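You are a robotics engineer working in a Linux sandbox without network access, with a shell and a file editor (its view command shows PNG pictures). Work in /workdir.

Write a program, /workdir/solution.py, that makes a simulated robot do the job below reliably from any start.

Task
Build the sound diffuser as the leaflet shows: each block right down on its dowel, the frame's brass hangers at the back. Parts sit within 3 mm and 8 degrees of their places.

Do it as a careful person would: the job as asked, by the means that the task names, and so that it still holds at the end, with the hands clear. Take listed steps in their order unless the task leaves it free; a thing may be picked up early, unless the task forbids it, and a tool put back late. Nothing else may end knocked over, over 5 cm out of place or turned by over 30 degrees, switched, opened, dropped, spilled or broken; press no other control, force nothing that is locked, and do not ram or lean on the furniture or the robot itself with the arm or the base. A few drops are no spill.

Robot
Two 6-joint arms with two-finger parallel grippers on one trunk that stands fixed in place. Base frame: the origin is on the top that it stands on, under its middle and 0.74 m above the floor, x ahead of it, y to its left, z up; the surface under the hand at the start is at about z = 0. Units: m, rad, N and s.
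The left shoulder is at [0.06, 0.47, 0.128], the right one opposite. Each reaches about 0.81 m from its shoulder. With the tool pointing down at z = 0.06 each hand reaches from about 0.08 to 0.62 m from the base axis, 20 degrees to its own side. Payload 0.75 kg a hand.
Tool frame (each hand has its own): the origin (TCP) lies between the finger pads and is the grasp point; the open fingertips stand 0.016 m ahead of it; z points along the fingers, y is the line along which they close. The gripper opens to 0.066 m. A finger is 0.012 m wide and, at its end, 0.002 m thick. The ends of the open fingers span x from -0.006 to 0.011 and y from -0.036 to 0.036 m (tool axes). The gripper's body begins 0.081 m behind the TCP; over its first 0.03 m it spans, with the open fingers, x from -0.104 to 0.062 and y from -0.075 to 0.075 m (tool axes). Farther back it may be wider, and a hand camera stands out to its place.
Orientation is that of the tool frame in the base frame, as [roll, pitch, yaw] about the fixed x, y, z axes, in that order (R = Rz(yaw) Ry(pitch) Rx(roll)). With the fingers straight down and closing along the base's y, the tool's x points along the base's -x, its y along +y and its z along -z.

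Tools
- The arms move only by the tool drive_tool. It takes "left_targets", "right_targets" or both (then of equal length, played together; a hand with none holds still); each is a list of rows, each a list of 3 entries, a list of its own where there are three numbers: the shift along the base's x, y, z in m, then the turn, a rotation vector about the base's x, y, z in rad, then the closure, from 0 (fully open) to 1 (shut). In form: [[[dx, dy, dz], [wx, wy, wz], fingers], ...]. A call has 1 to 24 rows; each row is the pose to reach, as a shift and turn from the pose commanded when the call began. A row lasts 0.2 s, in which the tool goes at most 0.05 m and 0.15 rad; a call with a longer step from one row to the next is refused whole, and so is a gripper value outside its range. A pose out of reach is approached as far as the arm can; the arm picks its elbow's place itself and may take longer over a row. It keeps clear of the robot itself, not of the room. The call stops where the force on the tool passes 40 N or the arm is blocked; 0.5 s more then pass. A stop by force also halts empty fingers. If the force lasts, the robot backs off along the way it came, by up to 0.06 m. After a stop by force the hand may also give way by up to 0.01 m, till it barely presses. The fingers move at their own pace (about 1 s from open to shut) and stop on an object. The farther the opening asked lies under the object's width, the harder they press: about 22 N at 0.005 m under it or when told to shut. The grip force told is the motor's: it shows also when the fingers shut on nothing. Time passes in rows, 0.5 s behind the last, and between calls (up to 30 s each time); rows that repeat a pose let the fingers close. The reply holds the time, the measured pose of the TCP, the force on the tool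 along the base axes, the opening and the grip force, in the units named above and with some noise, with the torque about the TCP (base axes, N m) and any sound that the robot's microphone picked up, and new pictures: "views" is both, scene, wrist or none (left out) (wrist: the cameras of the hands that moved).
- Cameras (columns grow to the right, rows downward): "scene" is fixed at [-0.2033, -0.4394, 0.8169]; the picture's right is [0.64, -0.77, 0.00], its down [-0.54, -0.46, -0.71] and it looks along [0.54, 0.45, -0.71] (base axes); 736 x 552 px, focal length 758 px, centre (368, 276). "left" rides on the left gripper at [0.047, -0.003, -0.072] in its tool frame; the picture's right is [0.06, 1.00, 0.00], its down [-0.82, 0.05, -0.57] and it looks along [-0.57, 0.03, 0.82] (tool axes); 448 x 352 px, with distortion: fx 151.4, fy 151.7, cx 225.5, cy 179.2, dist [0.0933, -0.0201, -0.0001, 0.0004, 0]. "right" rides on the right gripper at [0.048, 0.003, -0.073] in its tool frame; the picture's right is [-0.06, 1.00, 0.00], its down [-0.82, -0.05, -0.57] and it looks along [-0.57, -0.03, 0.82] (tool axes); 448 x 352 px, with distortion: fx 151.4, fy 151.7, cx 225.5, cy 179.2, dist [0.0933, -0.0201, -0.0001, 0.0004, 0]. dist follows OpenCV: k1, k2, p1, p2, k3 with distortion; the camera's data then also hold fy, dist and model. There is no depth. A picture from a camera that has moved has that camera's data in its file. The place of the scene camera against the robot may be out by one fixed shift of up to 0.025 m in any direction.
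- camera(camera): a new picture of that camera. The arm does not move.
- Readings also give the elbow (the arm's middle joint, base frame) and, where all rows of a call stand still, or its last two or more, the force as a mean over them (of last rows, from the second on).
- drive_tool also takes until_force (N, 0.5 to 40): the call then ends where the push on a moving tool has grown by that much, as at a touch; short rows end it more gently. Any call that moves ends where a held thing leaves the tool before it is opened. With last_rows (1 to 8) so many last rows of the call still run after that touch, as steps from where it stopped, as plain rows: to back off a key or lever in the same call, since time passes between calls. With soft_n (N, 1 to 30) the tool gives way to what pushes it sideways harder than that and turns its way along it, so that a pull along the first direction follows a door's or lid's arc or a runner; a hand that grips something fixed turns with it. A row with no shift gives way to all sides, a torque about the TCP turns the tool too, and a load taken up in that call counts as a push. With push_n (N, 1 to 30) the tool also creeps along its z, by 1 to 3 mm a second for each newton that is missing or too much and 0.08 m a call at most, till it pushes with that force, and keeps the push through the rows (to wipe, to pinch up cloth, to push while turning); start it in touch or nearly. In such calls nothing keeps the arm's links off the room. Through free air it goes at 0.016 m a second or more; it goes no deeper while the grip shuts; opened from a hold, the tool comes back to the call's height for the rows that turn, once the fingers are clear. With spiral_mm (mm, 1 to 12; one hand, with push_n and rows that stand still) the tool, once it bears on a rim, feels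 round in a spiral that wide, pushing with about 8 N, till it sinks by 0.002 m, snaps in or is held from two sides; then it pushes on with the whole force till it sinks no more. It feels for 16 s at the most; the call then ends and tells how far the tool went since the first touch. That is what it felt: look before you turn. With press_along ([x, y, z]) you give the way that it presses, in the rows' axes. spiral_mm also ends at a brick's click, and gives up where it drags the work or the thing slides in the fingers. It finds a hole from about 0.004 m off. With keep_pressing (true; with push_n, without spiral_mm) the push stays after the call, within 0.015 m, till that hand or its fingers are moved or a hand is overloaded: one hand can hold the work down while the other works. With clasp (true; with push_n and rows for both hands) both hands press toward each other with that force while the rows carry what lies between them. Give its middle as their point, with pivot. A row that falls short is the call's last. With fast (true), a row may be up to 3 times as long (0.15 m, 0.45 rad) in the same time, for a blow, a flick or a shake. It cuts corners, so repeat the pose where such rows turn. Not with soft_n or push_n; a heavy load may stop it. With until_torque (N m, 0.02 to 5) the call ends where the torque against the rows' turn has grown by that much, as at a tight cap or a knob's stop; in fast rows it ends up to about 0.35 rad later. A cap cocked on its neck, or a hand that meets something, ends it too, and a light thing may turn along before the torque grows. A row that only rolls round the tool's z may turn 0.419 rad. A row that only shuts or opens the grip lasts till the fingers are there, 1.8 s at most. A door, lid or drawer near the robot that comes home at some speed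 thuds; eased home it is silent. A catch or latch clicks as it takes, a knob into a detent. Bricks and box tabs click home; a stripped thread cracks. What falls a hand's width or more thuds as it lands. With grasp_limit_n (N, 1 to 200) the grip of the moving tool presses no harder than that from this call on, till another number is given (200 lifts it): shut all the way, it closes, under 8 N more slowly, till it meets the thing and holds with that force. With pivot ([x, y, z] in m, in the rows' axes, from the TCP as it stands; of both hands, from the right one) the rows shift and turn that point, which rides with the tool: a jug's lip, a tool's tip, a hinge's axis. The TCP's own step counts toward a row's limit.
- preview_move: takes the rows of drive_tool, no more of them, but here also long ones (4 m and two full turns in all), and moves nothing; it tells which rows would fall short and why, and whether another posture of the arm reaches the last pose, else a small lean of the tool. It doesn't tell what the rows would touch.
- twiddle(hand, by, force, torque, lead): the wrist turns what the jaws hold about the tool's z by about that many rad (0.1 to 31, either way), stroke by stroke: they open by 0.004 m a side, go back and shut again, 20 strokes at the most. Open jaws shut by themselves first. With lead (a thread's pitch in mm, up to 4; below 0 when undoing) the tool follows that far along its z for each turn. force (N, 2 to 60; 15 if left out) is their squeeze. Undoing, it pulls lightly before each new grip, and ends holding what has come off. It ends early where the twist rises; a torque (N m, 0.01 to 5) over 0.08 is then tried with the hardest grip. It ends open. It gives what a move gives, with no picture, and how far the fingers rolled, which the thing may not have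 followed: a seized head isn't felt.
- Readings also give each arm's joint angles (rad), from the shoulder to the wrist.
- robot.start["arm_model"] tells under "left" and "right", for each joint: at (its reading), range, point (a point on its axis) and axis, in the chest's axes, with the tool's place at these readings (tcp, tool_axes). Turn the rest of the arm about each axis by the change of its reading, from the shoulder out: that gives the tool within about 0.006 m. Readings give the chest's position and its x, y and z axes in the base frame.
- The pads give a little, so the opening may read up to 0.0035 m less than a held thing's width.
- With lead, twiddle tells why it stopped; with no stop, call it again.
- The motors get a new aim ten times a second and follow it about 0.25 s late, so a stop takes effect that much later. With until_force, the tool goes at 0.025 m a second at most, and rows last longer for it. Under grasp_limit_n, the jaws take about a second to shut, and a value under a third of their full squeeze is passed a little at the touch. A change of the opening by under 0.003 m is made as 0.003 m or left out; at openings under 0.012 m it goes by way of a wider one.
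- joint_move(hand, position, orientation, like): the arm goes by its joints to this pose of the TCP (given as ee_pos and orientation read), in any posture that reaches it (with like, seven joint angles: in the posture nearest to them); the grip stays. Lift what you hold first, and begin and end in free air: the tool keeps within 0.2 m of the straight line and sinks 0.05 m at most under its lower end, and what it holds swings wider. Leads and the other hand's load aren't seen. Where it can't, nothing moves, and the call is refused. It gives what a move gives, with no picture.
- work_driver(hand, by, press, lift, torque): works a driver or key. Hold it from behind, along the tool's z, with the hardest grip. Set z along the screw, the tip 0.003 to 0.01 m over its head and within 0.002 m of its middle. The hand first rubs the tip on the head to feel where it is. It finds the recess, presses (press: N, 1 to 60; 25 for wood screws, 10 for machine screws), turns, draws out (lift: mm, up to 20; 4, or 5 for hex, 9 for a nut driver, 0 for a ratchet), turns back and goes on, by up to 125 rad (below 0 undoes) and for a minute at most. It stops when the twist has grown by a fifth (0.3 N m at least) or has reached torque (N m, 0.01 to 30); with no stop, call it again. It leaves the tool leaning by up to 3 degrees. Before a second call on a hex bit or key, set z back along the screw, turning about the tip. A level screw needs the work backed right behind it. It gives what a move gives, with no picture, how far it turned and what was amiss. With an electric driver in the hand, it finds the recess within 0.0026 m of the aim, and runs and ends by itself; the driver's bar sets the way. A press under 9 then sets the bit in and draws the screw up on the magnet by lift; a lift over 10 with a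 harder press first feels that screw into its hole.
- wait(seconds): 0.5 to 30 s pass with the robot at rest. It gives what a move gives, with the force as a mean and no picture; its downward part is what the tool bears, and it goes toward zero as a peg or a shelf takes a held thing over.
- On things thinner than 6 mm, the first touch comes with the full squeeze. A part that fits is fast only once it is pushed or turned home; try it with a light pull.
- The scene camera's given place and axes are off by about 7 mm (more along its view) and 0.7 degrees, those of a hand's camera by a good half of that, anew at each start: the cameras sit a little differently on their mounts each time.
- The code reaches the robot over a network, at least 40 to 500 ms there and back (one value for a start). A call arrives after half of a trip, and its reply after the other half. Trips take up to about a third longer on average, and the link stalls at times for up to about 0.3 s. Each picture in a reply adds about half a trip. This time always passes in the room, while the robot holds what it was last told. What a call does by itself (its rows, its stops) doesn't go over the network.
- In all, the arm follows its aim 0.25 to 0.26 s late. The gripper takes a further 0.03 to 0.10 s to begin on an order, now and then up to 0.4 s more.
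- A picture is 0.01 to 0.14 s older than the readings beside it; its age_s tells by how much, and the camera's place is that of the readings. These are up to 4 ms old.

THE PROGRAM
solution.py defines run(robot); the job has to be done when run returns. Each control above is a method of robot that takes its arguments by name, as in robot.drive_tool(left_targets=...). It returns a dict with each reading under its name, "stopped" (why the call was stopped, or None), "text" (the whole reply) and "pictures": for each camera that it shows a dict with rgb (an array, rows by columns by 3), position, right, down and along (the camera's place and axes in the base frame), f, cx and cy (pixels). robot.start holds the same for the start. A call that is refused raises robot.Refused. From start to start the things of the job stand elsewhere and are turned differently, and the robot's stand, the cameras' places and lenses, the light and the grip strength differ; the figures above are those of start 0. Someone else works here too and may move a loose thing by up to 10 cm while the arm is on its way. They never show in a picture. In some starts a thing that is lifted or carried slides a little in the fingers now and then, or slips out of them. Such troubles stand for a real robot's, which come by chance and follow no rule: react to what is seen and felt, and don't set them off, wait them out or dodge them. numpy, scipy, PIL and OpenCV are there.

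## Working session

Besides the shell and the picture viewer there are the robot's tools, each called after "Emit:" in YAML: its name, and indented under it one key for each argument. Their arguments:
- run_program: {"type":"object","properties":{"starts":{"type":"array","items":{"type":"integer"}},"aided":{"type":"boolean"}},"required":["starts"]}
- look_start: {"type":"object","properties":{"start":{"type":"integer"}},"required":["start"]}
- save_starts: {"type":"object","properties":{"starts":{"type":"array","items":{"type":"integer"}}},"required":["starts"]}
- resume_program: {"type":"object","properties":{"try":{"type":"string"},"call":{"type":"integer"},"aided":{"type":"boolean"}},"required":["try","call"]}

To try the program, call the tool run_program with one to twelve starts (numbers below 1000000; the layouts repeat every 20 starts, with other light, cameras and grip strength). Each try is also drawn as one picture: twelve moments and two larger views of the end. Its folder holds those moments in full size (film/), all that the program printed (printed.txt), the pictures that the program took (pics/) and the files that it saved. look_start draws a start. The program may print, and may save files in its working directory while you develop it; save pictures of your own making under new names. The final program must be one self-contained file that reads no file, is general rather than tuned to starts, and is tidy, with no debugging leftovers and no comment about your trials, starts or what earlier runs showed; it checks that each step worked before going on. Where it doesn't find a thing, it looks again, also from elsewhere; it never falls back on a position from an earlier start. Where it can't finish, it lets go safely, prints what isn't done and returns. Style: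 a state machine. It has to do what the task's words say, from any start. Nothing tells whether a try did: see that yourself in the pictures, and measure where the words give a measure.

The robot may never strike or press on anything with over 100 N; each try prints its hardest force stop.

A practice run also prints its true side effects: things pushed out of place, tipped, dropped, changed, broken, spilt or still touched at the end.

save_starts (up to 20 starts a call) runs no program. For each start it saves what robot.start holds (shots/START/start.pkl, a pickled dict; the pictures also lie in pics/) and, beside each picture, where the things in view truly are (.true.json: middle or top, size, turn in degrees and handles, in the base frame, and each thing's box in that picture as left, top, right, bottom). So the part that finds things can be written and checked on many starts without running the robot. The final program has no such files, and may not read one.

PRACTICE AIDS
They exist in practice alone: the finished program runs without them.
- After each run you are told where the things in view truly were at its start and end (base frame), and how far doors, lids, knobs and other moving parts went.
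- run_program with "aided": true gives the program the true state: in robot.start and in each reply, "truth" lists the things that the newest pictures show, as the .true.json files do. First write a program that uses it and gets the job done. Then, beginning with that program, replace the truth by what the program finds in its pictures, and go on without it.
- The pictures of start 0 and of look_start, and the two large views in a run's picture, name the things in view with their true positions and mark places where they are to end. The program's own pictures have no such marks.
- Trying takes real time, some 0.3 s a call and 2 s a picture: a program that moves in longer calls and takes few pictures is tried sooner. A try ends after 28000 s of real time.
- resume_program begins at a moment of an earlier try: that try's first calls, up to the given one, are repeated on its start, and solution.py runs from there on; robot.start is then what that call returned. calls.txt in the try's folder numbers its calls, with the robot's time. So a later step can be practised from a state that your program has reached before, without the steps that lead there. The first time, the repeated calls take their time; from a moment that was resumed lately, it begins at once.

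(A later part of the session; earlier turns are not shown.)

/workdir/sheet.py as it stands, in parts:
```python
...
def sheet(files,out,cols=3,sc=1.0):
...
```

View /workdir/v/a.png

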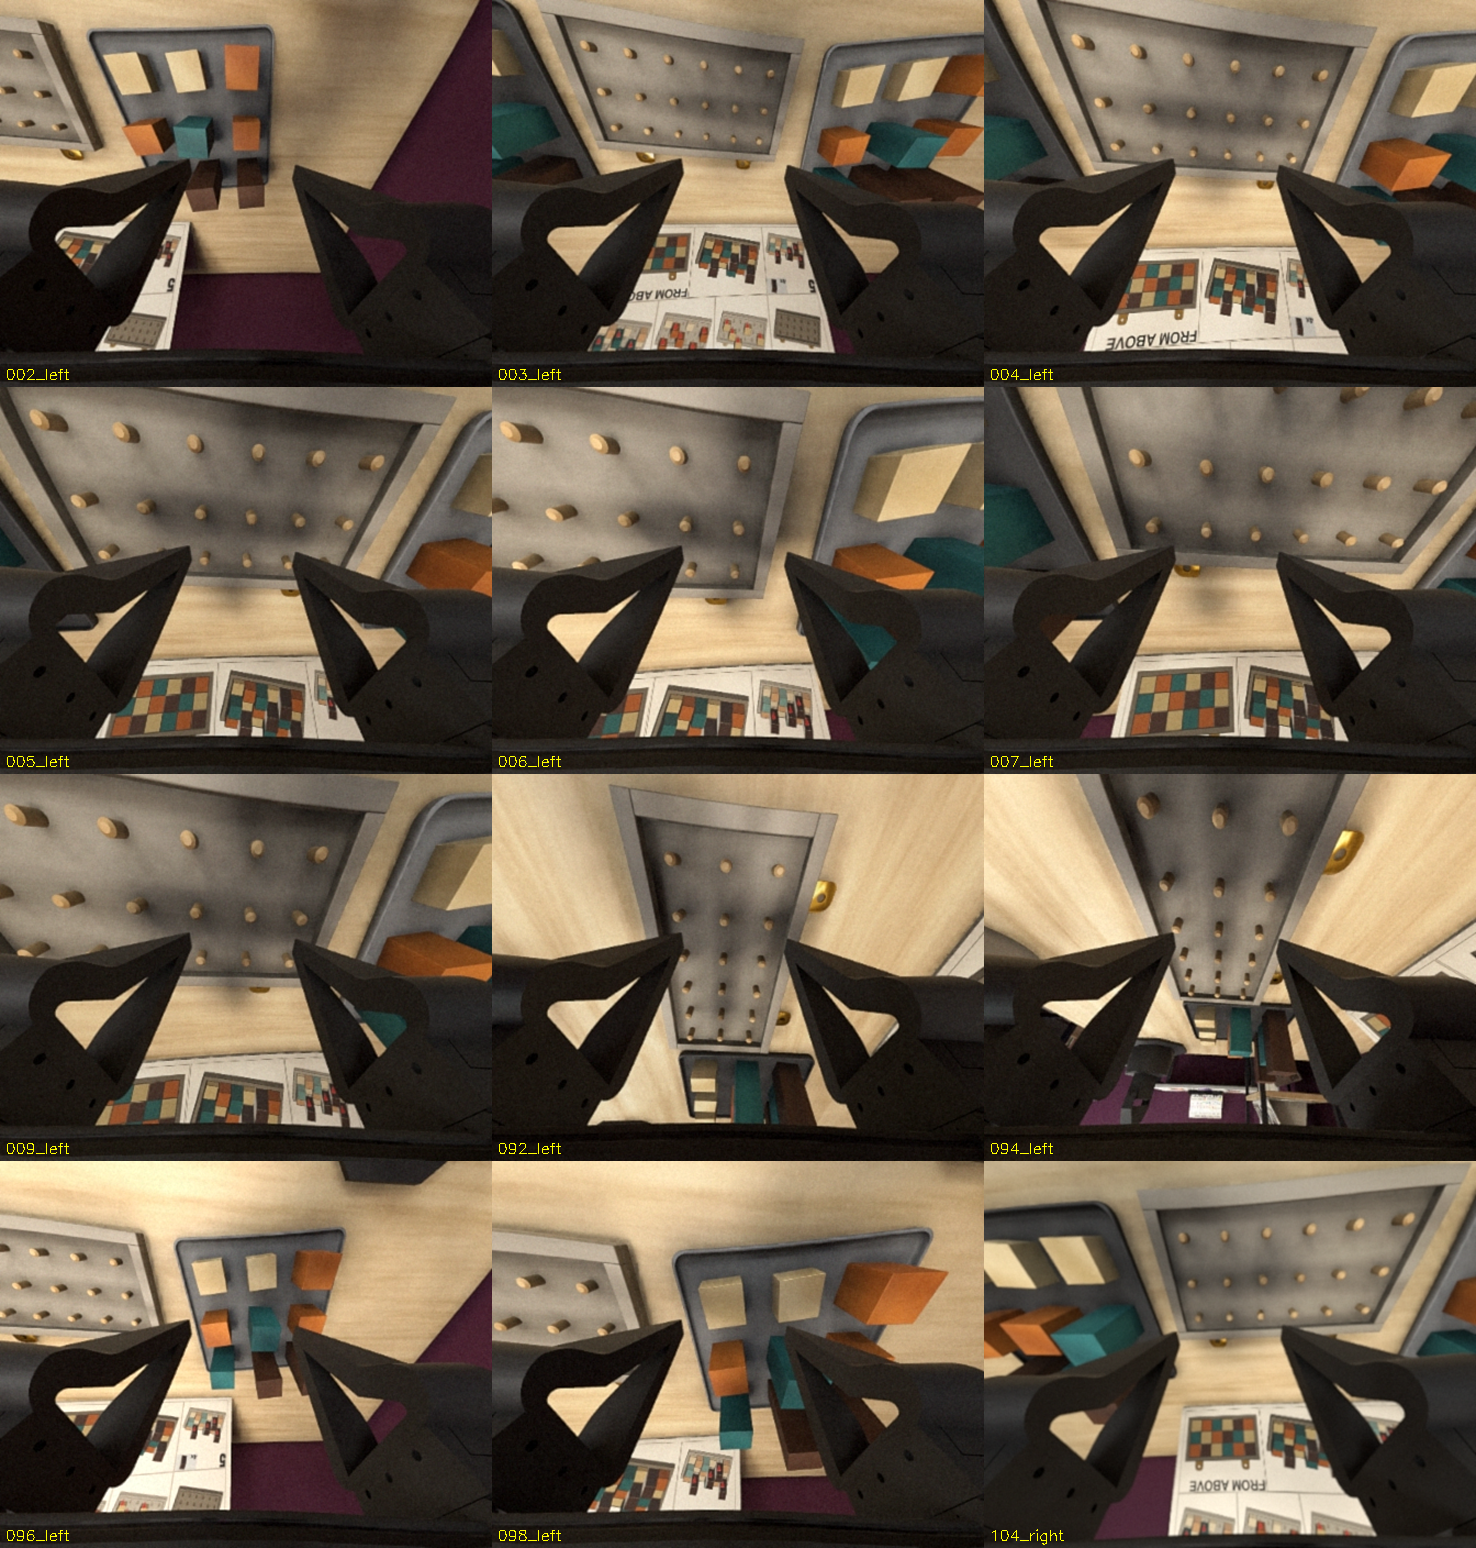

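```bash
cd /workdir; P=runs/004_start0/pics; python3 -c "
import cv2,numpy as np
a=cv2.imread('$P/006_left.png')[:220]; b=cv2.imread('$P/092_left.png')[:270,60:400]
cv2.imwrite('v/a.png',cv2.resize(a,None,fx=3.4,fy=3.4,interpolation=cv2.INTER_CUBIC))
cv2.imwrite('v/b.png',cv2.resize(b,None,fx=4,fy=4,interpolation=cv2.INTER_CUBIC))
"; cat $P/006_left.json; cat runs/004_start0/calls.txt | head
```

```text
{"position": [0.2531, 0.1371, 0.1452], "right": [-0.0606, 0.9977, 0.03], "down": [0.82, 0.0327, 0.5714], "along": [0.5691, 0.0592, -0.8201], "f": 151.4, "cx": 225.5, "cy": 179.2, "fy": 151.7, "dist": [0.0933, -0.0201, -0.0001, 0.0004, 0], "model": "radial", "age_s": 0.022}1 1.4 s drive_tool
2 3.4 s drive_tool
3 5.8 s drive_tool
4 7.3 s drive_tool
5 8.6 s drive_tool
6 10.1 s drive_tool
7 11.7 s drive_tool
8 13.2 s drive_tool
9 14.1 s drive_tool
10 14.9 s drive_tool
```

View /workdir/v/a.png

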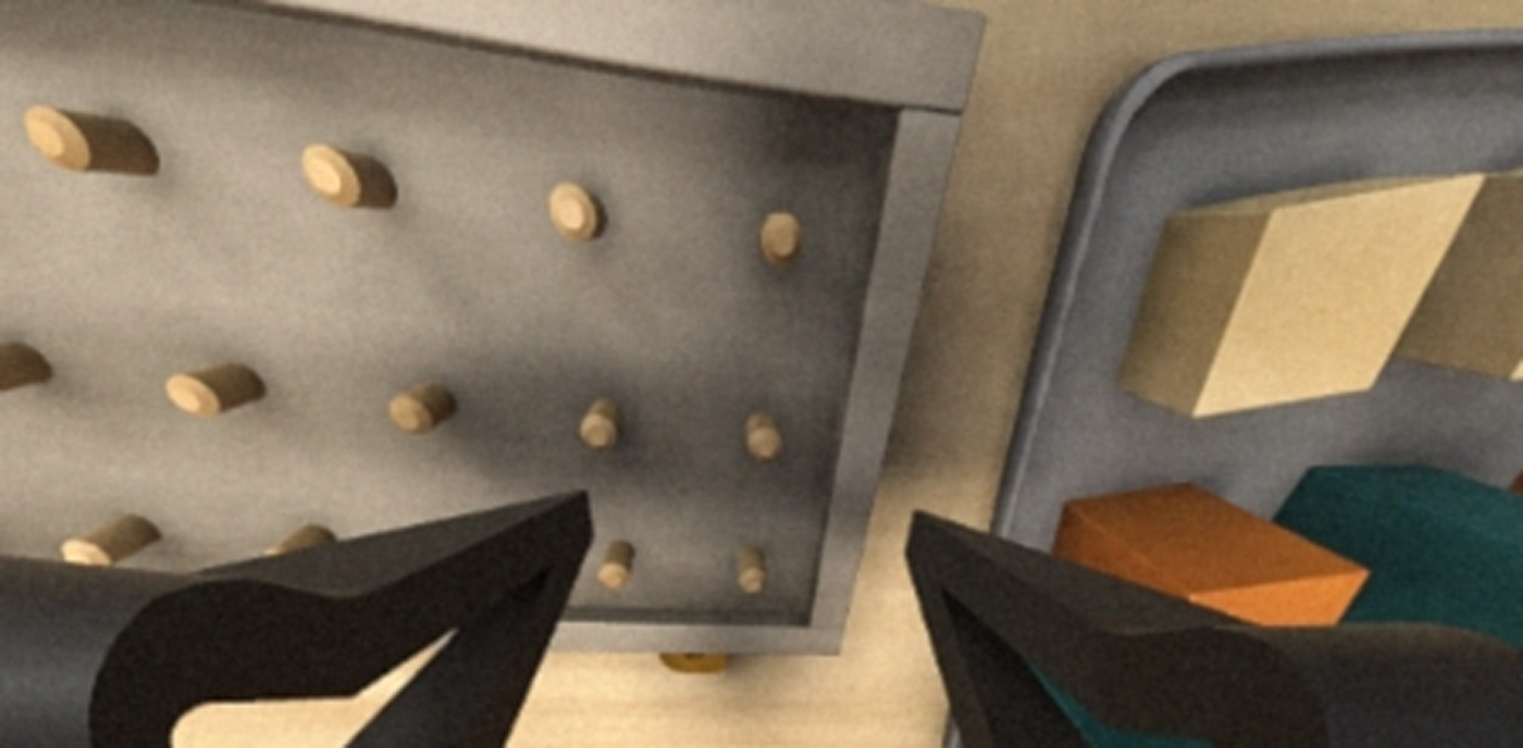

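View /workdir/v/b.png

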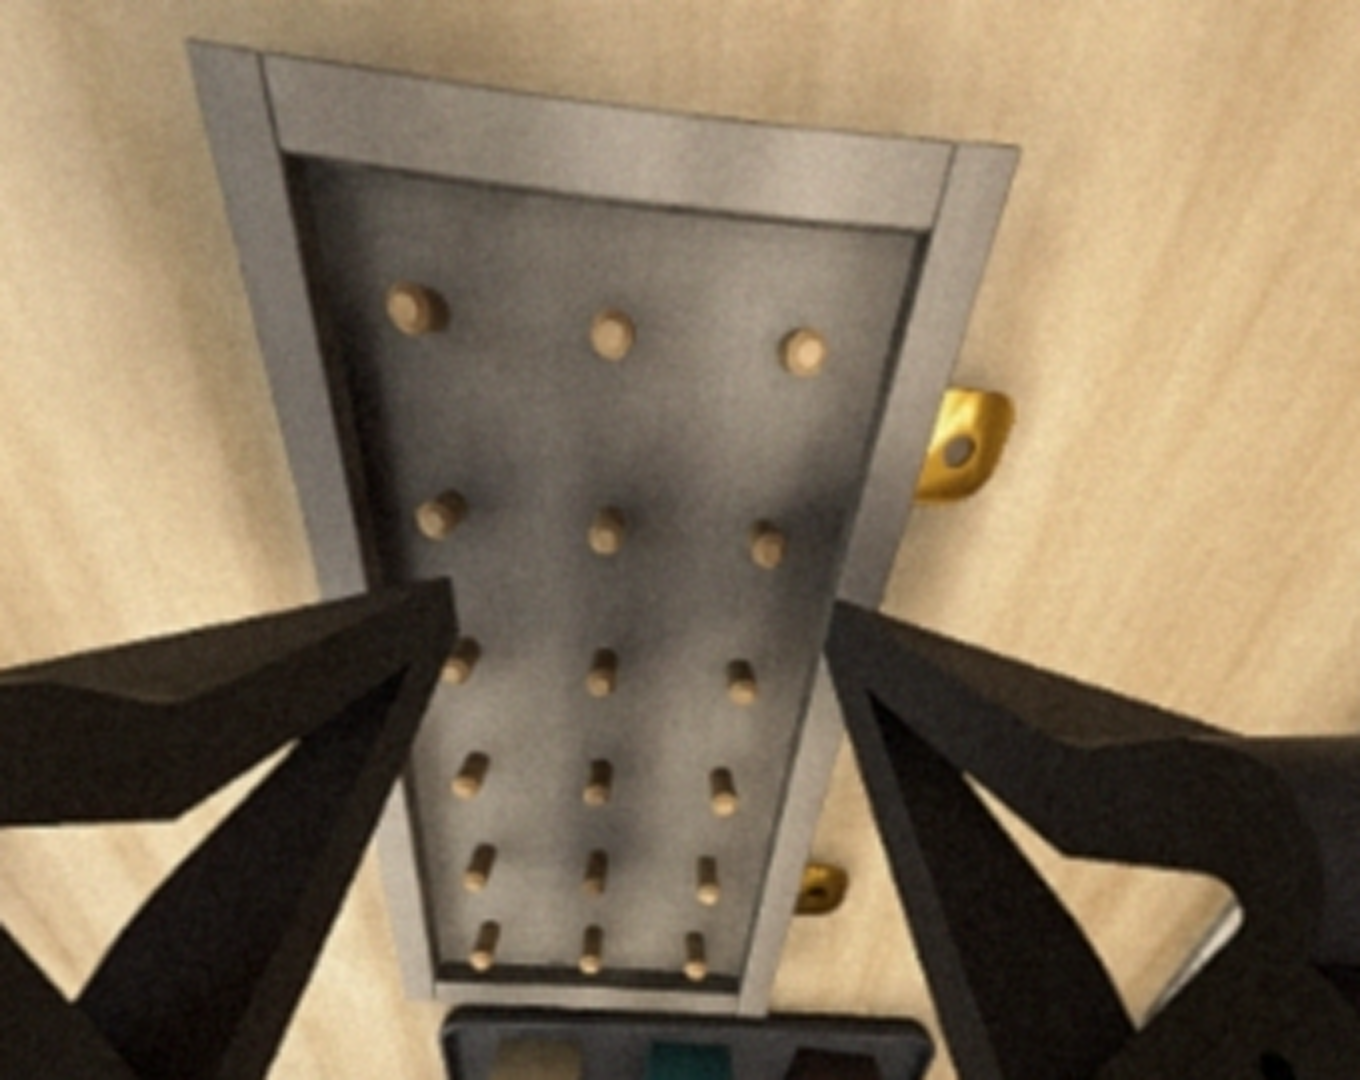

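```bash
cd /workdir; cat > cal0.py <<'E'
import pickle,cv2,numpy as np
from scipy.spatial.transform import Rotation as Ro
from scipy.optimize import least_squares
from scipy import ndimage as ndi
st,LOG=pickle.load(open('runs/004_start0/log.pkl','rb'))
def camRT(p):
    R=np.array([p['right'],p['down'],p['along']]).T
    u,s,v=np.linalg.svd(R); return u@v,np.array(p['position'])
def proj(p,R,t,X):
    c=(X-t)@R; x=c[...,:2]/c[...,2:3]
    if 'dist' in p:
        k1,k2,p1,p2,k3=p['dist']; r2=(x**2).sum(-1); a,b=x[...,0],x[...,1]
        s=1+k1*r2+k2*r2**2
        x=np.stack([a*s+2*p1*a*b+p2*(r2+2*a*a),b*s+p1*(r2+2*b*b)+2*p2*a*b],-1)
    return x*[p['f'],p.get('fy',p['f'])]+[p['cx'],p['cy']]
yaw=np.radians(-92); Rf=Ro.from_euler('z',yaw).as_matrix(); tf=np.array([0.303,0.054,0])-Rf@[0,0.014,0]
D=np.array([[(i-2.5)*.04,(j-1)*.04,0.028] for j in range(3) for i in range(6)])
pics=[(i,L,L['r']['pictures'][L['h']]) for i,L in enumerate(LOG) if L['h'] in L['r'].get('pictures',{})]
if __name__=='__main__':
  ims=[]
  for i,L,p in pics:
    R,t=camRT(p); uv=proj(p,R,t,D@Rf.T+tf)
    im=cv2.resize(p['rgb'][:,:,::-1],None,fx=1,fy=1)
    for u in uv:
        if np.abs(u).max()<1e3: cv2.circle(im,tuple(int(a) for a in u),2,(0,0,255),-1)
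    cv2.putText(im,str(i),(5,340),0,0.6,(0,255,255),1)
    ims.append(im)
  from sheet import sheet
  sheet(ims[1:9]+ims[-1:],'v/a.png',3,1.1)
E
python3 cal0.py; for i in $(seq 0 19); do python3 -c "
import json;t=json.load(open('shots/$i/pics/000_scene.true.json'))['things'];print($i,t[0]['foot_top_z'],t[1]['foot_top_z'],set(x['name'] for x in t)-{'short block','medium block','long block','extra long block'},[x['tilt'] for x in t if x['tilt']])"; done
```

```text
0 [0.0, 0.031] [0.004, 0.109] {'diffuser frame'} []
1 [0.0, 0.031] [0.004, 0.109] {'diffuser frame'} []
2 [0.0, 0.031] [0.004, 0.109] {'diffuser frame'} []
3 [0.0, 0.031] [0.004, 0.109] {'diffuser frame'} []
4 [0.0, 0.031] [0.004, 0.109] {'diffuser frame'} []
5 [0.0, 0.031] [0.004, 0.109] {'diffuser frame'} []
6 [0.0, 0.031] [0.004, 0.109] {'diffuser frame'} []
7 [0.0, 0.031] [0.004, 0.109] {'diffuser frame'} []
8 [0.0, 0.031] [0.004, 0.109] {'diffuser frame'} []
9 [0.0, 0.031] [0.004, 0.109] {'diffuser frame'} []
10 [0.0, 0.031] [0.004, 0.109] {'diffuser frame'} []
11 [0.0, 0.031] [0.004, 0.109] {'diffuser frame'} []
12 [0.0, 0.031] [0.004, 0.109] {'diffuser frame'} []
13 [0.0, 0.031] [0.004, 0.109] {'diffuser frame'} []
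14 [0.0, 0.031] [0.004, 0.109] {'diffuser frame'} []
15 [0.0, 0.031] [0.004, 0.109] {'diffuser frame'} []
16 [0.0, 0.031] [0.004, 0.109] {'diffuser frame'} []
17 [0.0, 0.031] [0.004, 0.109] {'diffuser frame'} []
18 [0.0, 0.031] [0.004, 0.109] {'diffuser frame'} []
19 [0.0, 0.031] [0.004, 0.109] {'diffuser frame'} []
```

View /workdir/v/a.png

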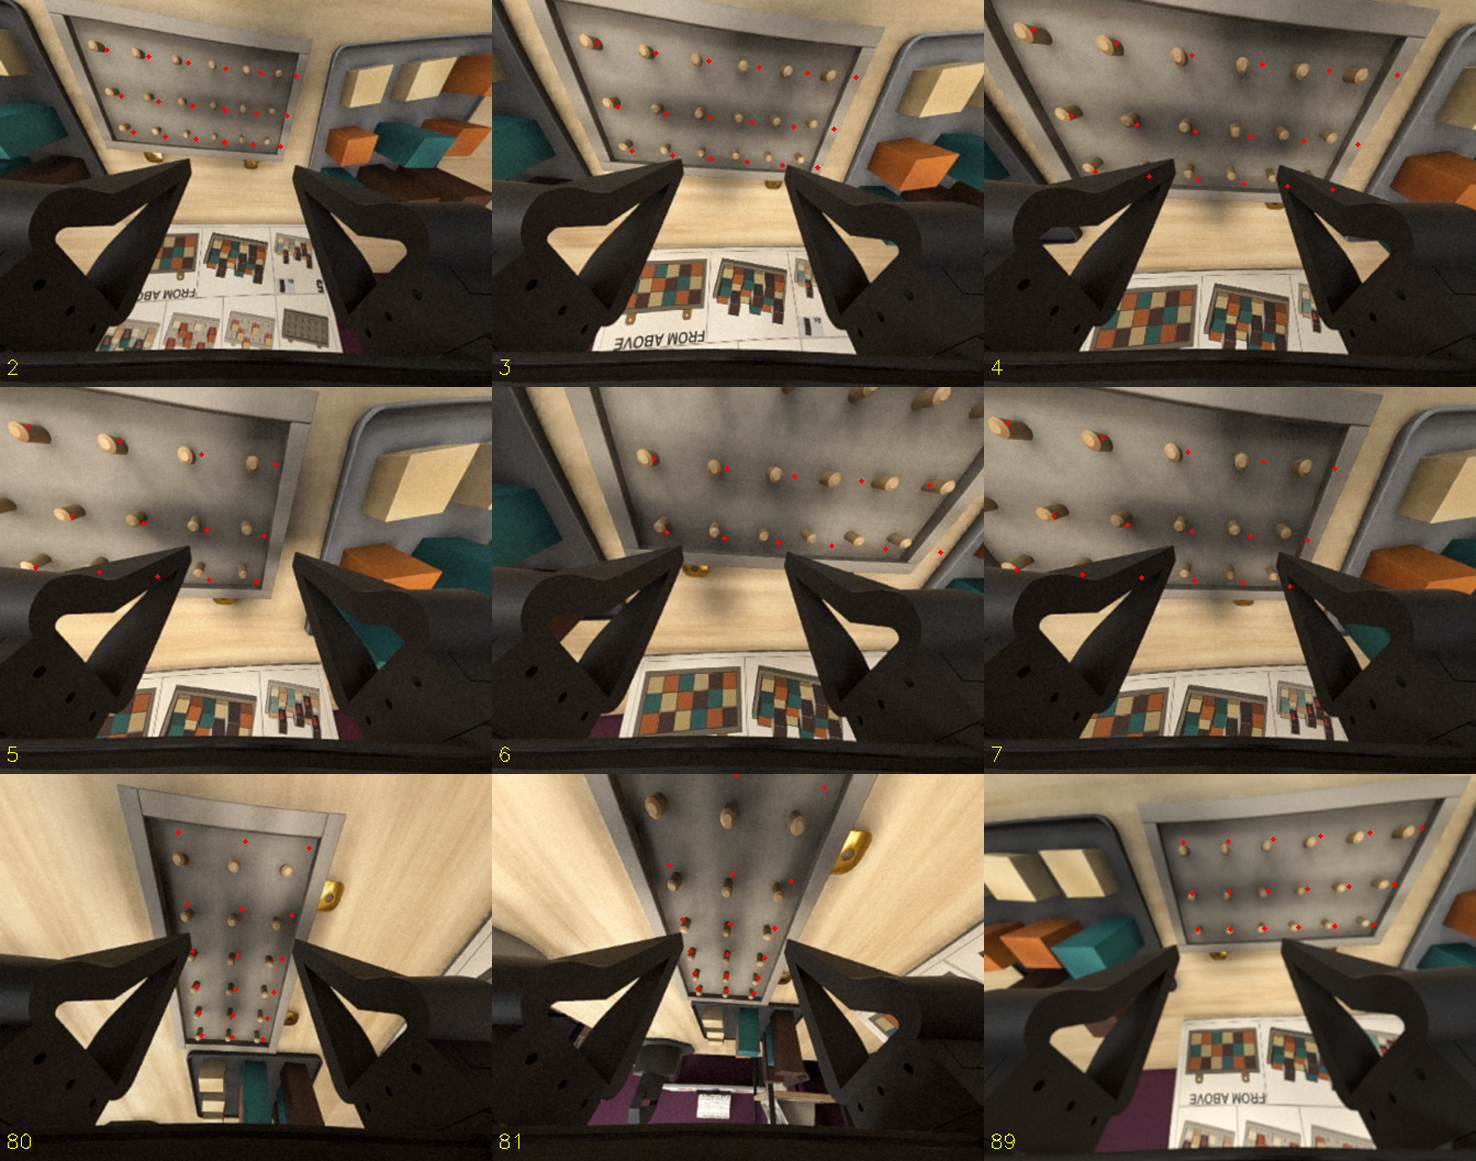

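```bash
cd /workdir; cat > cal1.py <<'E'
from cal0 import *
np.set_printoptions(suppress=True,linewidth=160)
def blobs(rgb):
    f=cv2.GaussianBlur(rgb.astype(np.float32),(0,0),0.8)+8
    w=np.log(f[...,0]/f[...,2])
    th=w-cv2.morphologyEx(w,cv2.MORPH_OPEN,np.ones((27,27),np.uint8))
    m=(th>0.16)&(f.max(2)>55)
    lab,n=ndi.label(m); out=[]
    for k,sl in enumerate(ndi.find_objects(lab)):
        a=(lab[sl]==k+1).sum()
        if 15<a<700: 
            y,x=ndi.center_of_mass(lab[sl]==k+1); out.append((x+sl[1].start,y+sl[0].start))
    return np.array(out)
def upd(R,t,x): return Ro.from_rotvec(x[:3]).as_matrix()@R,t+x[3:]
Dm=D.copy(); Dm[:,2]=0.023
def init(p,Rf=Rf,tf=tf):
    R,t=camRT(p); B=blobs(p['rgb']); W=Dm@Rf.T+tf
    rng=np.random.default_rng(0); best=None
    sg=np.array([.06,.06,.03,.012,.012,.008])
    for tr in range(40):
        x=rng.normal(size=6)*sg*0.7
        for s in (14,8,4,2):
            uv=proj(p,*upd(R,t,x),W); d=np.linalg.norm(uv[:,None]-B,axis=2); j=d.argmin(1); ok=d.min(1)<s*1.5
            if ok.sum()<4: break
            x=least_squares(lambda x:np.r_[(proj(p,*upd(R,t,x),W[ok])-B[j[ok]]).ravel()/s*2,x/sg],x,max_nfev=5).x
        uv=proj(p,*upd(R,t,x),W); d=np.linalg.norm(uv[:,None]-B,axis=2).min(1)
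        sc=np.exp(-d**2/8).sum()-0.1*((x/sg)**2).sum()
        if best is None or sc>best[0]: best=(sc,x)
    return best
use=[q for q in pics if q[0] in (2,3,4,5,6,7,80,81,89)]
if __name__=='__main__':
  X=[]
  for i,L,p in use:
    sc,x=init(p); X.append(x); print(i,round(sc,1),np.degrees(x[:3]).round(2),(x[3:]*1e3).round(1))
  pickle.dump(X,open('init.pkl','wb'))
E
time python3 cal1.py
cat > cal2.py <<'E'
from cal1 import *
X=np.array(pickle.load(open('init.pkl','rb')))
names=['pitch','W','tx','ty','hr','hf','rd','ht','rt','ch']
g0=np.array([.04,.07,.01,.01,.02,.012,.004,.031,.0025,.002])
def boxes(g):
    pitch,W,tx,ty,hr,hf,rd,ht,rt,ch=g; L=.13
    return [([-L,-W,0],[L,-W+ty,hr]),([-L,W-ty,0],[L,W,hr]),([-L,-W,0],[-L+tx,W,hr]),([L-tx,-W,0],[L,W,hr]),([-L,-W,0],[L,W,hf])]
def model(g):
    pitch,W,tx,ty,hr,hf,rd,ht,rt,ch=g; L=.13
    P=[];T=[];K=[]
    for k,(a,b,z) in enumerate([(L,W,hr),(L-tx,W-ty,hr),(L-tx,W-ty,hf),(L,W,0)]):
        for s in (-1,1):
            for u in np.linspace(-.95,.95,40): P.append([u*a,s*b,z]);T.append([1,0,0]);K.append(k)
            for u in np.linspace(-.9,.9,22): P.append([s*a,u*b,z]);T.append([0,1,0]);K.append(k)
    an=np.arange(48)/48*2*np.pi; c=np.stack([np.cos(an),np.sin(an),0*an],1)
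    ring=np.r_[c*rd+[0,0,hf],c*rd+[0,0,ht-ch],c*rt+[0,0,ht]]
    Dw=np.array([[(i-2.5)*pitch,(j-1)*pitch,0] for j in range(3) for i in range(6)])[:,None]+ring
    return np.array(P),np.array(T,float),np.array(K),Dw
def hidden(c,P,bx):
    d=P-c; h=np.zeros(len(P),bool)
    for lo,hi in bx:
        lo=np.array(lo)+2e-4; hi=np.array(hi)-2e-4
        a=(lo-c)/d; b=(hi-c)/d
        t0=np.minimum(a,b).max(1); t1=np.maximum(a,b).min(1)
        h|=(t0<t1)&(t0<1)
    return h
def feat(rgb):
    f=cv2.GaussianBlur(rgb.astype(np.float32),(0,0),0.6); return f
def assoc(p,R,t,g,rng):
    P,T,K,Dw=model(g); c=(t-tf)@Rf
    pr=lambda A:proj(p,R,t,A@Rf.T+tf)
    uv=pr(P); tt=pr(P+T*1e-4)-uv; tt/=np.linalg.norm(tt,axis=1)[:,None]; n=np.stack([-tt[:,1],tt[:,0]],1)
    ok=~hidden(c,P,boxes(g)); idx=np.where(ok)[0]; uv=uv[ok]; n=n[ok]; K=K[ok]
    U=pr(Dw); ax=U[:,96:].mean(1)-U[:,:48].mean(1); a0=np.arctan2(ax[:,1],ax[:,0])
    an=a0[:,None]+np.arange(12)/12*2*np.pi; N=np.stack([np.cos(an),np.sin(an)],-1)
    j=np.einsum('dkc,dvc->dkv',N,U).argmax(2)+np.arange(18)[:,None]*144
    j=j.ravel(); N=N.reshape(-1,2); o=~hidden(c,Dw.reshape(-1,3)[j],boxes(g))
    idx=np.r_[idx,len(P)+j[o]]; uv=np.r_[uv,U.reshape(-1,2)[j[o]]]; n=np.r_[n,N[o]]; K=np.r_[K,np.full(o.sum(),4)]
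    f=feat(p['rgb']); s=np.arange(-rng,rng+.01,.25)
    q=(uv[:,None]+s[:,None]*n[:,None]).astype(np.float32)
    sm=lambda q:cv2.remap(f,q[...,0].astype(np.float32),q[...,1].astype(np.float32),cv2.INTER_CUBIC)
    A=sm(q+n[:,None]*.7);B=sm(q-n[:,None]*.7); d=A-B
    w=lambda F:(F[...,0]-F[...,2])/(F.sum(-1)+30)
    G=np.where((K==4)[:,None],(w(B)-w(A))*600,np.linalg.norm(d,axis=2))
    k=G.argmax(1); good=(k>0)&(k<len(s)-1)&(G.max(1)>10)&(uv>4).all(1)&(uv<[443,347]).all(1)
    dark=cv2.dilate((cv2.morphologyEx((f.max(2)<48).astype(np.uint8),cv2.MORPH_OPEN,np.ones((5,5)))),np.ones((9,9)))
    ui=np.clip(uv,0,[447,351]).astype(int); good&=(dark[ui[:,1],ui[:,0]]==0)&(((np.r_[P,Dw.reshape(-1,3)][idx]@Rf.T+tf-t)@R)[:,2]>0.03)
    return idx[good],(uv+s[k][:,None]*n)[good],n[good],K[good]
g=g0.copy()
for it,rng in enumerate([4,4,3,3,2,2,2,1.5,1.5,1.5]):
    A=[assoc(p,*upd(*camRT(p),x),g,rng) for (i,L,p),x in zip(use,X)]
    def res(v):
        g=v[:10]; P,T,K,Dw=model(g); Q=np.r_[P,Dw.reshape(-1,3)]@Rf.T+tf; o=[]
        for (i,L,p),x,(idx,uv,n,K) in zip(use,v[10:].reshape(-1,6),A):
            o.append(((proj(p,*upd(*camRT(p),x),Q[idx])-uv)*n).sum(1))
        return np.r_[np.concatenate(o),(g-g0)/.003*.3]
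    r=least_squares(res,np.r_[g,X.ravel()],loss='soft_l1',f_scale=.3,x_scale='jac',max_nfev=8)
    g=r.x[:10]; X=r.x[10:].reshape(-1,6)
    KK=np.concatenate([a[3] for a in A]); rr=r.fun[:-10]
    print(dict(zip(names,(g*1e3).round(2).tolist())),[(int((KK==k).sum()),round(float(np.median(abs(rr[KK==k]))),2)) for k in range(5)])
for (i,L,p),x in zip(use,X): print(i,np.degrees(x[:3]).round(2),(x[3:]*1e3).round(1),L['r'][L['h']+'_joint angles'])
ims=[]
for k in (3,6):
    (i,L,p),x=use[k],X[k]; P,T,K,Dw=model(g); Q=np.r_[P,Dw.reshape(-1,3)]@Rf.T+tf
    im=cv2.resize(p['rgb'][:,:,::-1],None,fx=3.3,fy=3.3,interpolation=cv2.INTER_CUBIC)
    for u in proj(p,*upd(*camRT(p),x),Q[A[k][0]]): cv2.circle(im,tuple(int(round((a+.5)*3.3-.5)) for a in u),1,(0,0,255),-1)
    ims.append(im[:760])
cv2.imwrite('v/a.png',np.vstack(ims))
E
time python3 cal2.py
```

```text
2 17.5 [ 2.51 -0.64  0.29] [-1.2  6.  14.1]
3 17.6 [ 2.68 -0.81  0.06] [-1.9  4.4 12.9]
4 15.6 [ 2.58 -0.74 -0.22] [-2.2  4.8 12.3]
5 10.9 [ 2.15 -1.   -0.41] [-3.   7.5 12.1]
6 12.6 [ 2.89 -0.21  0.13] [-0.7  2.3 12. ]
7 13.6 [ 2.52 -0.49 -0.38] [-1.4  5.5 12.3]
80 16.6 [ 2.61 -0.89 -0.36] [ 6.1  5.9 14.7]
81 16.7 [ 2.17 -0.79 -0.8 ] [ 3.6 11.2 11. ]
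89 17.7 [ 0.14 -0.93 -1.3 ] [-7.8  4.   6.9]
{'pitch': 40.14, 'W': 70.72, 'tx': 9.05, 'ty': 9.7, 'hr': 21.68, 'hf': 13.88, 'rd': 3.91, 'ht': 30.89, 'rt': 2.23, 'ch': 2.1} [(251, 1.68), (717, 0.3), (622, 1.02), (0, nan), (1716, 0.42)]
{'pitch': 38.94, 'W': 71.06, 'tx': 11.8, 'ty': 11.21, 'hr': 19.59, 'hf': 14.52, 'rd': 4.07, 'ht': 30.38, 'rt': 1.53, 'ch': 3.33} [(529, 0.4), (735, 0.45), (659, 1.12), (0, nan), (1732, 0.41)]
{'pitch': 38.77, 'W': 71.16, 'tx': 11.79, 'ty': 11.47, 'hr': 18.96, 'hf': 15.69, 'rd': 4.22, 'ht': 29.5, 'rt': 2.43, 'ch': 2.81} [(603, 0.39), (731, 0.36), (671, 0.7), (0, nan), (1729, 0.45)]
{'pitch': 38.61, 'W': 71.18, 'tx': 11.72, 'ty': 11.7, 'hr': 18.57, 'hf': 17.33, 'rd': 4.35, 'ht': 29.52, 'rt': 2.47, 'ch': 3.13} [(593, 0.39), (728, 0.25), (684, 0.26), (0, nan), (1728, 0.56)]
{'pitch': 38.76, 'W': 71.08, 'tx': 11.78, 'ty': 11.68, 'hr': 18.79, 'hf': 18.2, 'rd': 4.41, 'ht': 29.14, 'rt': 2.3, 'ch': 3.46} [(582, 0.33), (729, 0.18), (709, 0.2), (0, nan), (1605, 0.47)]
{'pitch': 38.92, 'W': 71.04, 'tx': 11.8, 'ty': 11.7, 'hr': 19.18, 'hf': 18.85, 'rd': 4.4, 'ht': 28.42, 'rt': 2.52, 'ch': 3.21} [(594, 0.28), (736, 0.19), (726, 0.17), (0, nan), (1576, 0.47)]
{'pitch': 39.04, 'W': 71.03, 'tx': 11.81, 'ty': 11.69, 'hr': 19.23, 'hf': 19.07, 'rd': 4.36, 'ht': 28.28, 'rt': 2.2, 'ch': 3.4} [(597, 0.27), (736, 0.19), (741, 0.17), (0, nan), (1538, 0.46)]
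{'pitch': 39.1, 'W': 71.0, 'tx': 11.86, 'ty': 11.68, 'hr': 19.23, 'hf': 19.15, 'rd': 4.32, 'ht': 28.26, 'rt': 1.79, 'ch': 3.52} [(580, 0.26), (735, 0.2), (734, 0.2), (0, nan), (1482, 0.43)]
{'pitch': 39.13, 'W': 70.96, 'tx': 11.87, 'ty': 11.65, 'hr': 19.1, 'hf': 19.04, 'rd': 4.29, 'ht': 28.55, 'rt': 1.2, 'ch': 4.04} [(580, 0.25), (738, 0.2), (737, 0.2), (0, nan), (1474, 0.44)]
{'pitch': 39.14, 'W': 70.96, 'tx': 11.87, 'ty': 11.66, 'hr': 19.16, 'hf': 19.12, 'rd': 4.28, 'ht': 28.42, 'rt': 1.29, 'ch': 3.88} [(581, 0.25), (738, 0.22), (738, 0.21), (0, nan), (1473, 0.47)]
2 [ 2.9  -0.53  0.29] [0.3 3.2 5.6] [1.0, 0.288, 0.0, 1.29, -0.012, 1.578, 0.997]
3 [ 2.77 -0.92  0.04] [-1.3  4.   5.1] [1.042, 0.431, 0.0, 1.29, -0.012, 1.433, 1.045]
4 [ 2.79 -0.86 -0.14] [-1.6  4.1  4.8] [1.042, 0.466, 0.0, 1.395, -0.014, 1.288, 1.045]
5 [ 2.76 -0.11 -0.46] [0.1 4.1 6.2] [0.946, 0.276, 0.0, 1.731, -0.014, 1.162, 0.953]
6 [ 2.64 -0.86  0.12] [-2.1  4.2  5.2] [1.051, 0.726, 0.0, 0.969, -0.014, 1.463, 1.051]
7 [ 2.33 -0.37 -0.3 ] [-0.2  4.9  5.7] [1.002, 0.386, 0.0, 1.573, -0.014, 1.215, 1.009]
80 [ 2.37 -0.62 -0.27] [6.6 4.6 7.3] [0.997, 0.351, 0.0, 1.56, 0.0, 1.257, -0.578]
81 [ 2.19  0.16 -0.8 ] [5.8 8.4 3.6] [0.895, 0.195, 0.0, 1.822, 0.284, 0.888, -0.827]
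89 [-0.25 -1.32 -1.35] [-8.2  6.5 -0.6] [1.101, 0.644, 0.0, 0.874, -0.01, 1.632, 1.098]
real	0m3.110s
user	0m3.235s
sys	0m0.060s
numpy/_core/fromnumeric.py:3860: RuntimeWarning: Mean of empty slice.
  return _methods._mean(a, axis=axis, dtype=dtype,
numpy/_core/_methods.py:144: RuntimeWarning: invalid value encountered in scalar divide
  ret = ret.dtype.type(ret / rcount)

real	0m5.873s
user	0m10.078s
sys	0m0.104s
```

View /workdir/v/a.png

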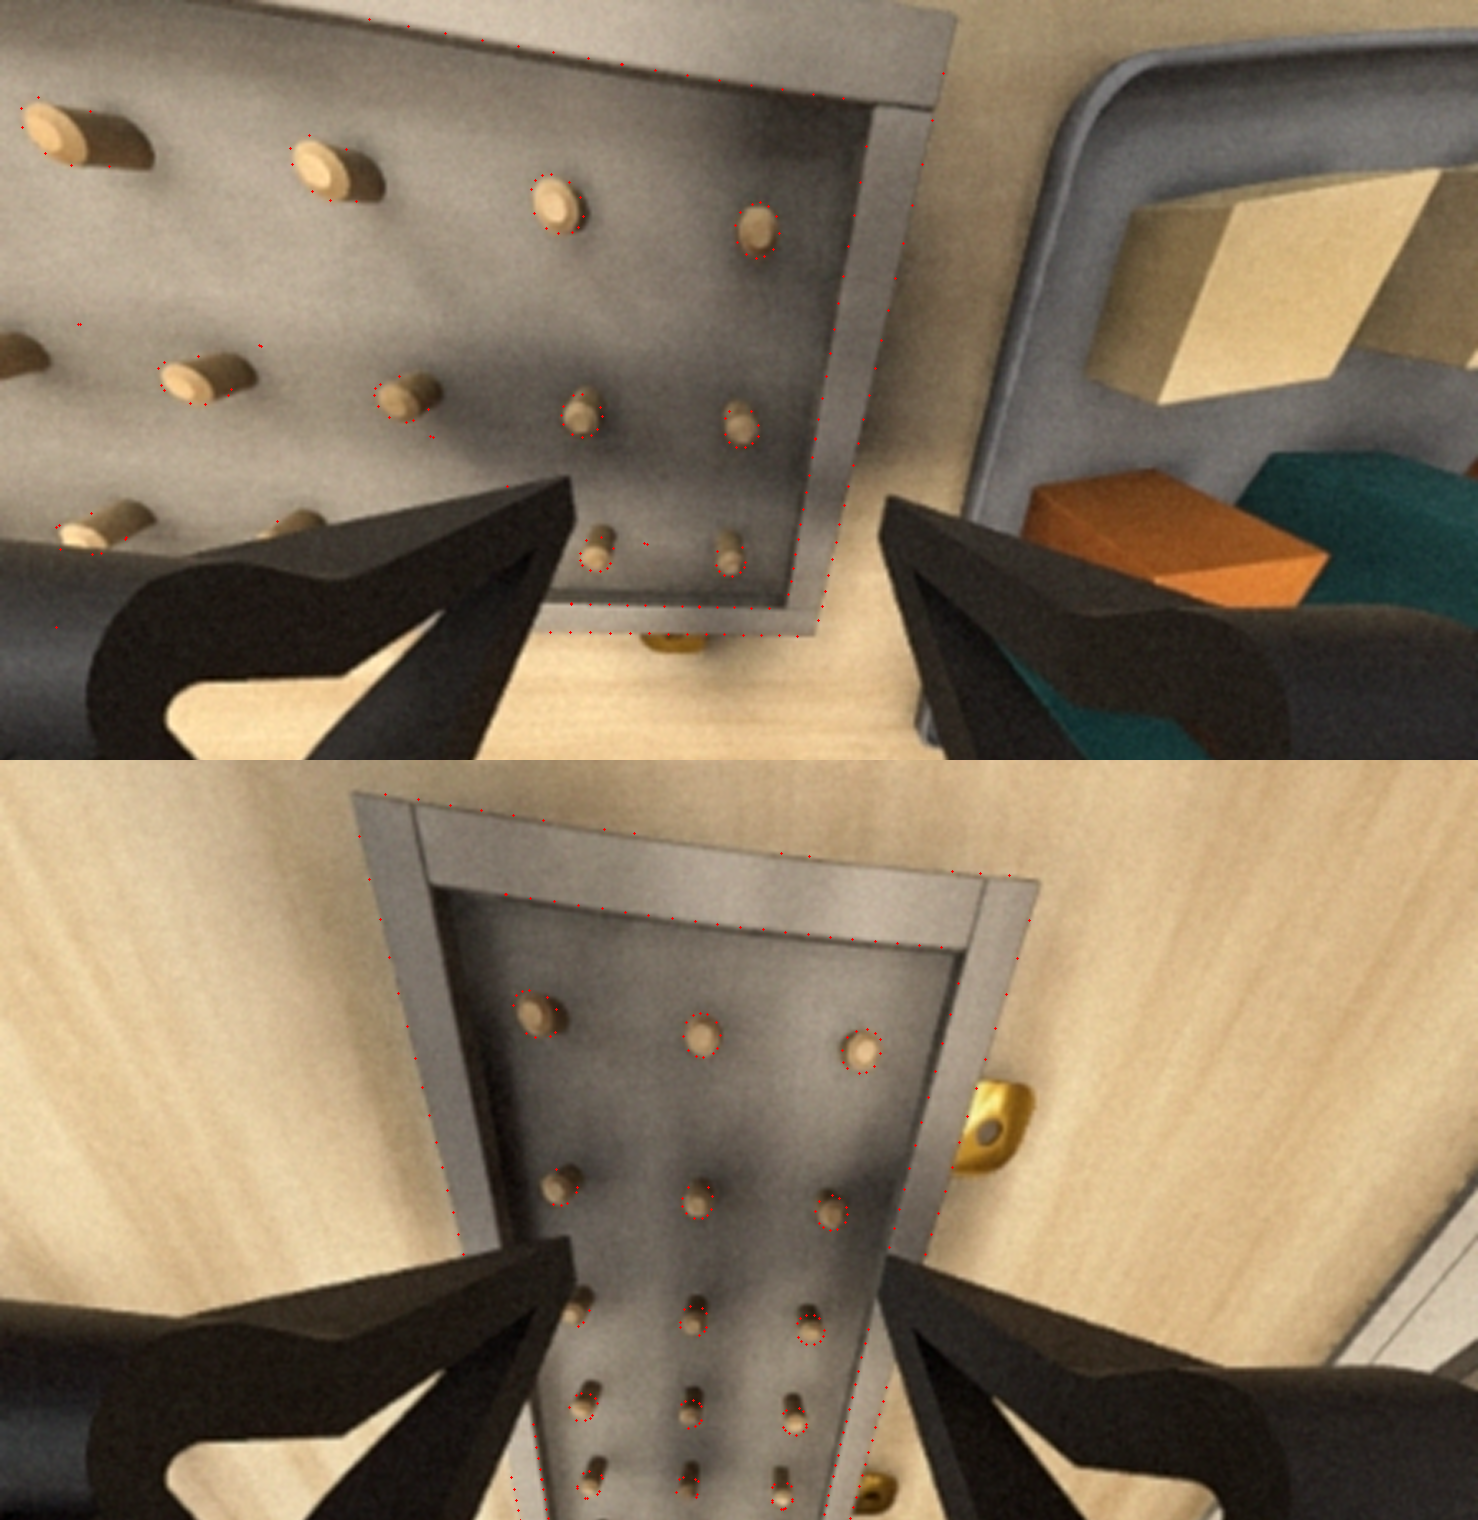

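```bash
cd /workdir; python3 - <<'E'
s=open('cal2.py').read()
s=s.replace("g0=np.array([.04,.07,.01,.01,.02,.012,.004,.031,.0025,.002])","g0=np.array([.039,.0715,.012,.012,.022,.015,.004,.031,.0025,.002])")
s=s.replace("ok=~hidden(c,P,boxes(g));","ok=~hidden(c,P,boxes(g)); Pt=P.copy(); Pt[:,2]=g[4]; ok&=(K<2)|(abs(((pr(Pt)-uv)*n).sum(1))>2.5);")
s=s.replace("G=np.where((K==4)[:,None],(w(B)-w(A))*600,np.linalg.norm(d,axis=2))","G=np.sqrt((d**2).sum(2)+(K==4)[:,None]*((w(B)-w(A))*300)**2)")
s=s.replace("    return idx[good]","    cc=(np.r_[P,Dw.reshape(-1,3)][idx]@Rf.T+tf-t)@R; good&=np.hypot(cc[:,0],cc[:,1])<1.75*cc[:,2]\n    return idx[good]")
s=s.replace("g=g0.copy()","g=g0.copy(); X[:,5]-=.004")
s=s.replace("[4,4,3,3,2,2,2,1.5,1.5,1.5]","[4,4,3,3,2,2,2,1.5,1.5,1.5,1.5,1.5,1.5]").replace("(g-g0)/.003*.3]","(g-g0)/.003*.3*(1000 if it<5 else 1)+(np.arange(10)==7)*(g-g0)*1e5]")
s=s.replace("loss='soft_l1',f_scale=.3","loss=lambda z:np.where(np.arange(len(z))<len(z)-10,np.array([2*(np.sqrt(1+z)-1),(1+z)**-.5,-.5*(1+z)**-1.5]),np.array([z,1+0*z,0*z])),f_scale=.3")
open('cal2.py','w').write(s)
E
python3 cal2.py 2>/dev/null | tail -12
```

```text
{'pitch': 39.13, 'W': 70.92, 'tx': 11.86, 'ty': 11.64, 'hr': 25.14, 'hf': 16.04, 'rd': 3.8, 'ht': 31.0, 'rt': 3.12, 'ch': 1.62} [(585, 0.25), (733, 0.23), (411, 0.23), (0, nan), (1580, 0.25)]
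{'pitch': 39.13, 'W': 70.93, 'tx': 11.85, 'ty': 11.65, 'hr': 25.07, 'hf': 15.96, 'rd': 3.79, 'ht': 31.0, 'rt': 3.09, 'ch': 1.7} [(584, 0.25), (733, 0.23), (413, 0.23), (0, nan), (1577, 0.25)]
{'pitch': 39.13, 'W': 70.91, 'tx': 11.86, 'ty': 11.64, 'hr': 25.09, 'hf': 15.99, 'rd': 3.8, 'ht': 31.0, 'rt': 3.1, 'ch': 1.74} [(583, 0.25), (733, 0.23), (412, 0.24), (0, nan), (1581, 0.25)]
2 [ 2.88 -0.55  0.29] [ 0.2  3.3 11.5] [1.0, 0.288, 0.0, 1.29, -0.012, 1.578, 0.997]
3 [ 2.77 -0.87  0.04] [-1.1  4.  11. ] [1.042, 0.431, 0.0, 1.29, -0.012, 1.433, 1.045]
4 [ 2.78 -0.83 -0.19] [-1.6  4.1 10.7] [1.042, 0.466, 0.0, 1.395, -0.014, 1.288, 1.045]
5 [ 2.75 -0.33 -0.48] [-0.5  4.2 11.8] [0.946, 0.276, 0.0, 1.731, -0.014, 1.162, 0.953]
6 [ 2.66 -0.96  0.13] [-2.3  4.  10.9] [1.051, 0.726, 0.0, 0.969, -0.014, 1.463, 1.051]
7 [ 2.69 -0.58 -0.39] [-0.7  4.1 11.2] [1.002, 0.386, 0.0, 1.573, -0.014, 1.215, 1.009]
80 [ 2.32 -0.75 -0.26] [ 6.2  4.8 13.2] [0.997, 0.351, 0.0, 1.56, 0.0, 1.257, -0.578]
81 [ 2.14 -0.02 -0.79] [5.2 8.5 9.5] [0.895, 0.195, 0.0, 1.822, 0.284, 0.888, -0.827]
89 [-0.34 -1.24 -1.35] [-7.9  6.9  5.4] [1.101, 0.644, 0.0, 0.874, -0.01, 1.632, 1.098]
```

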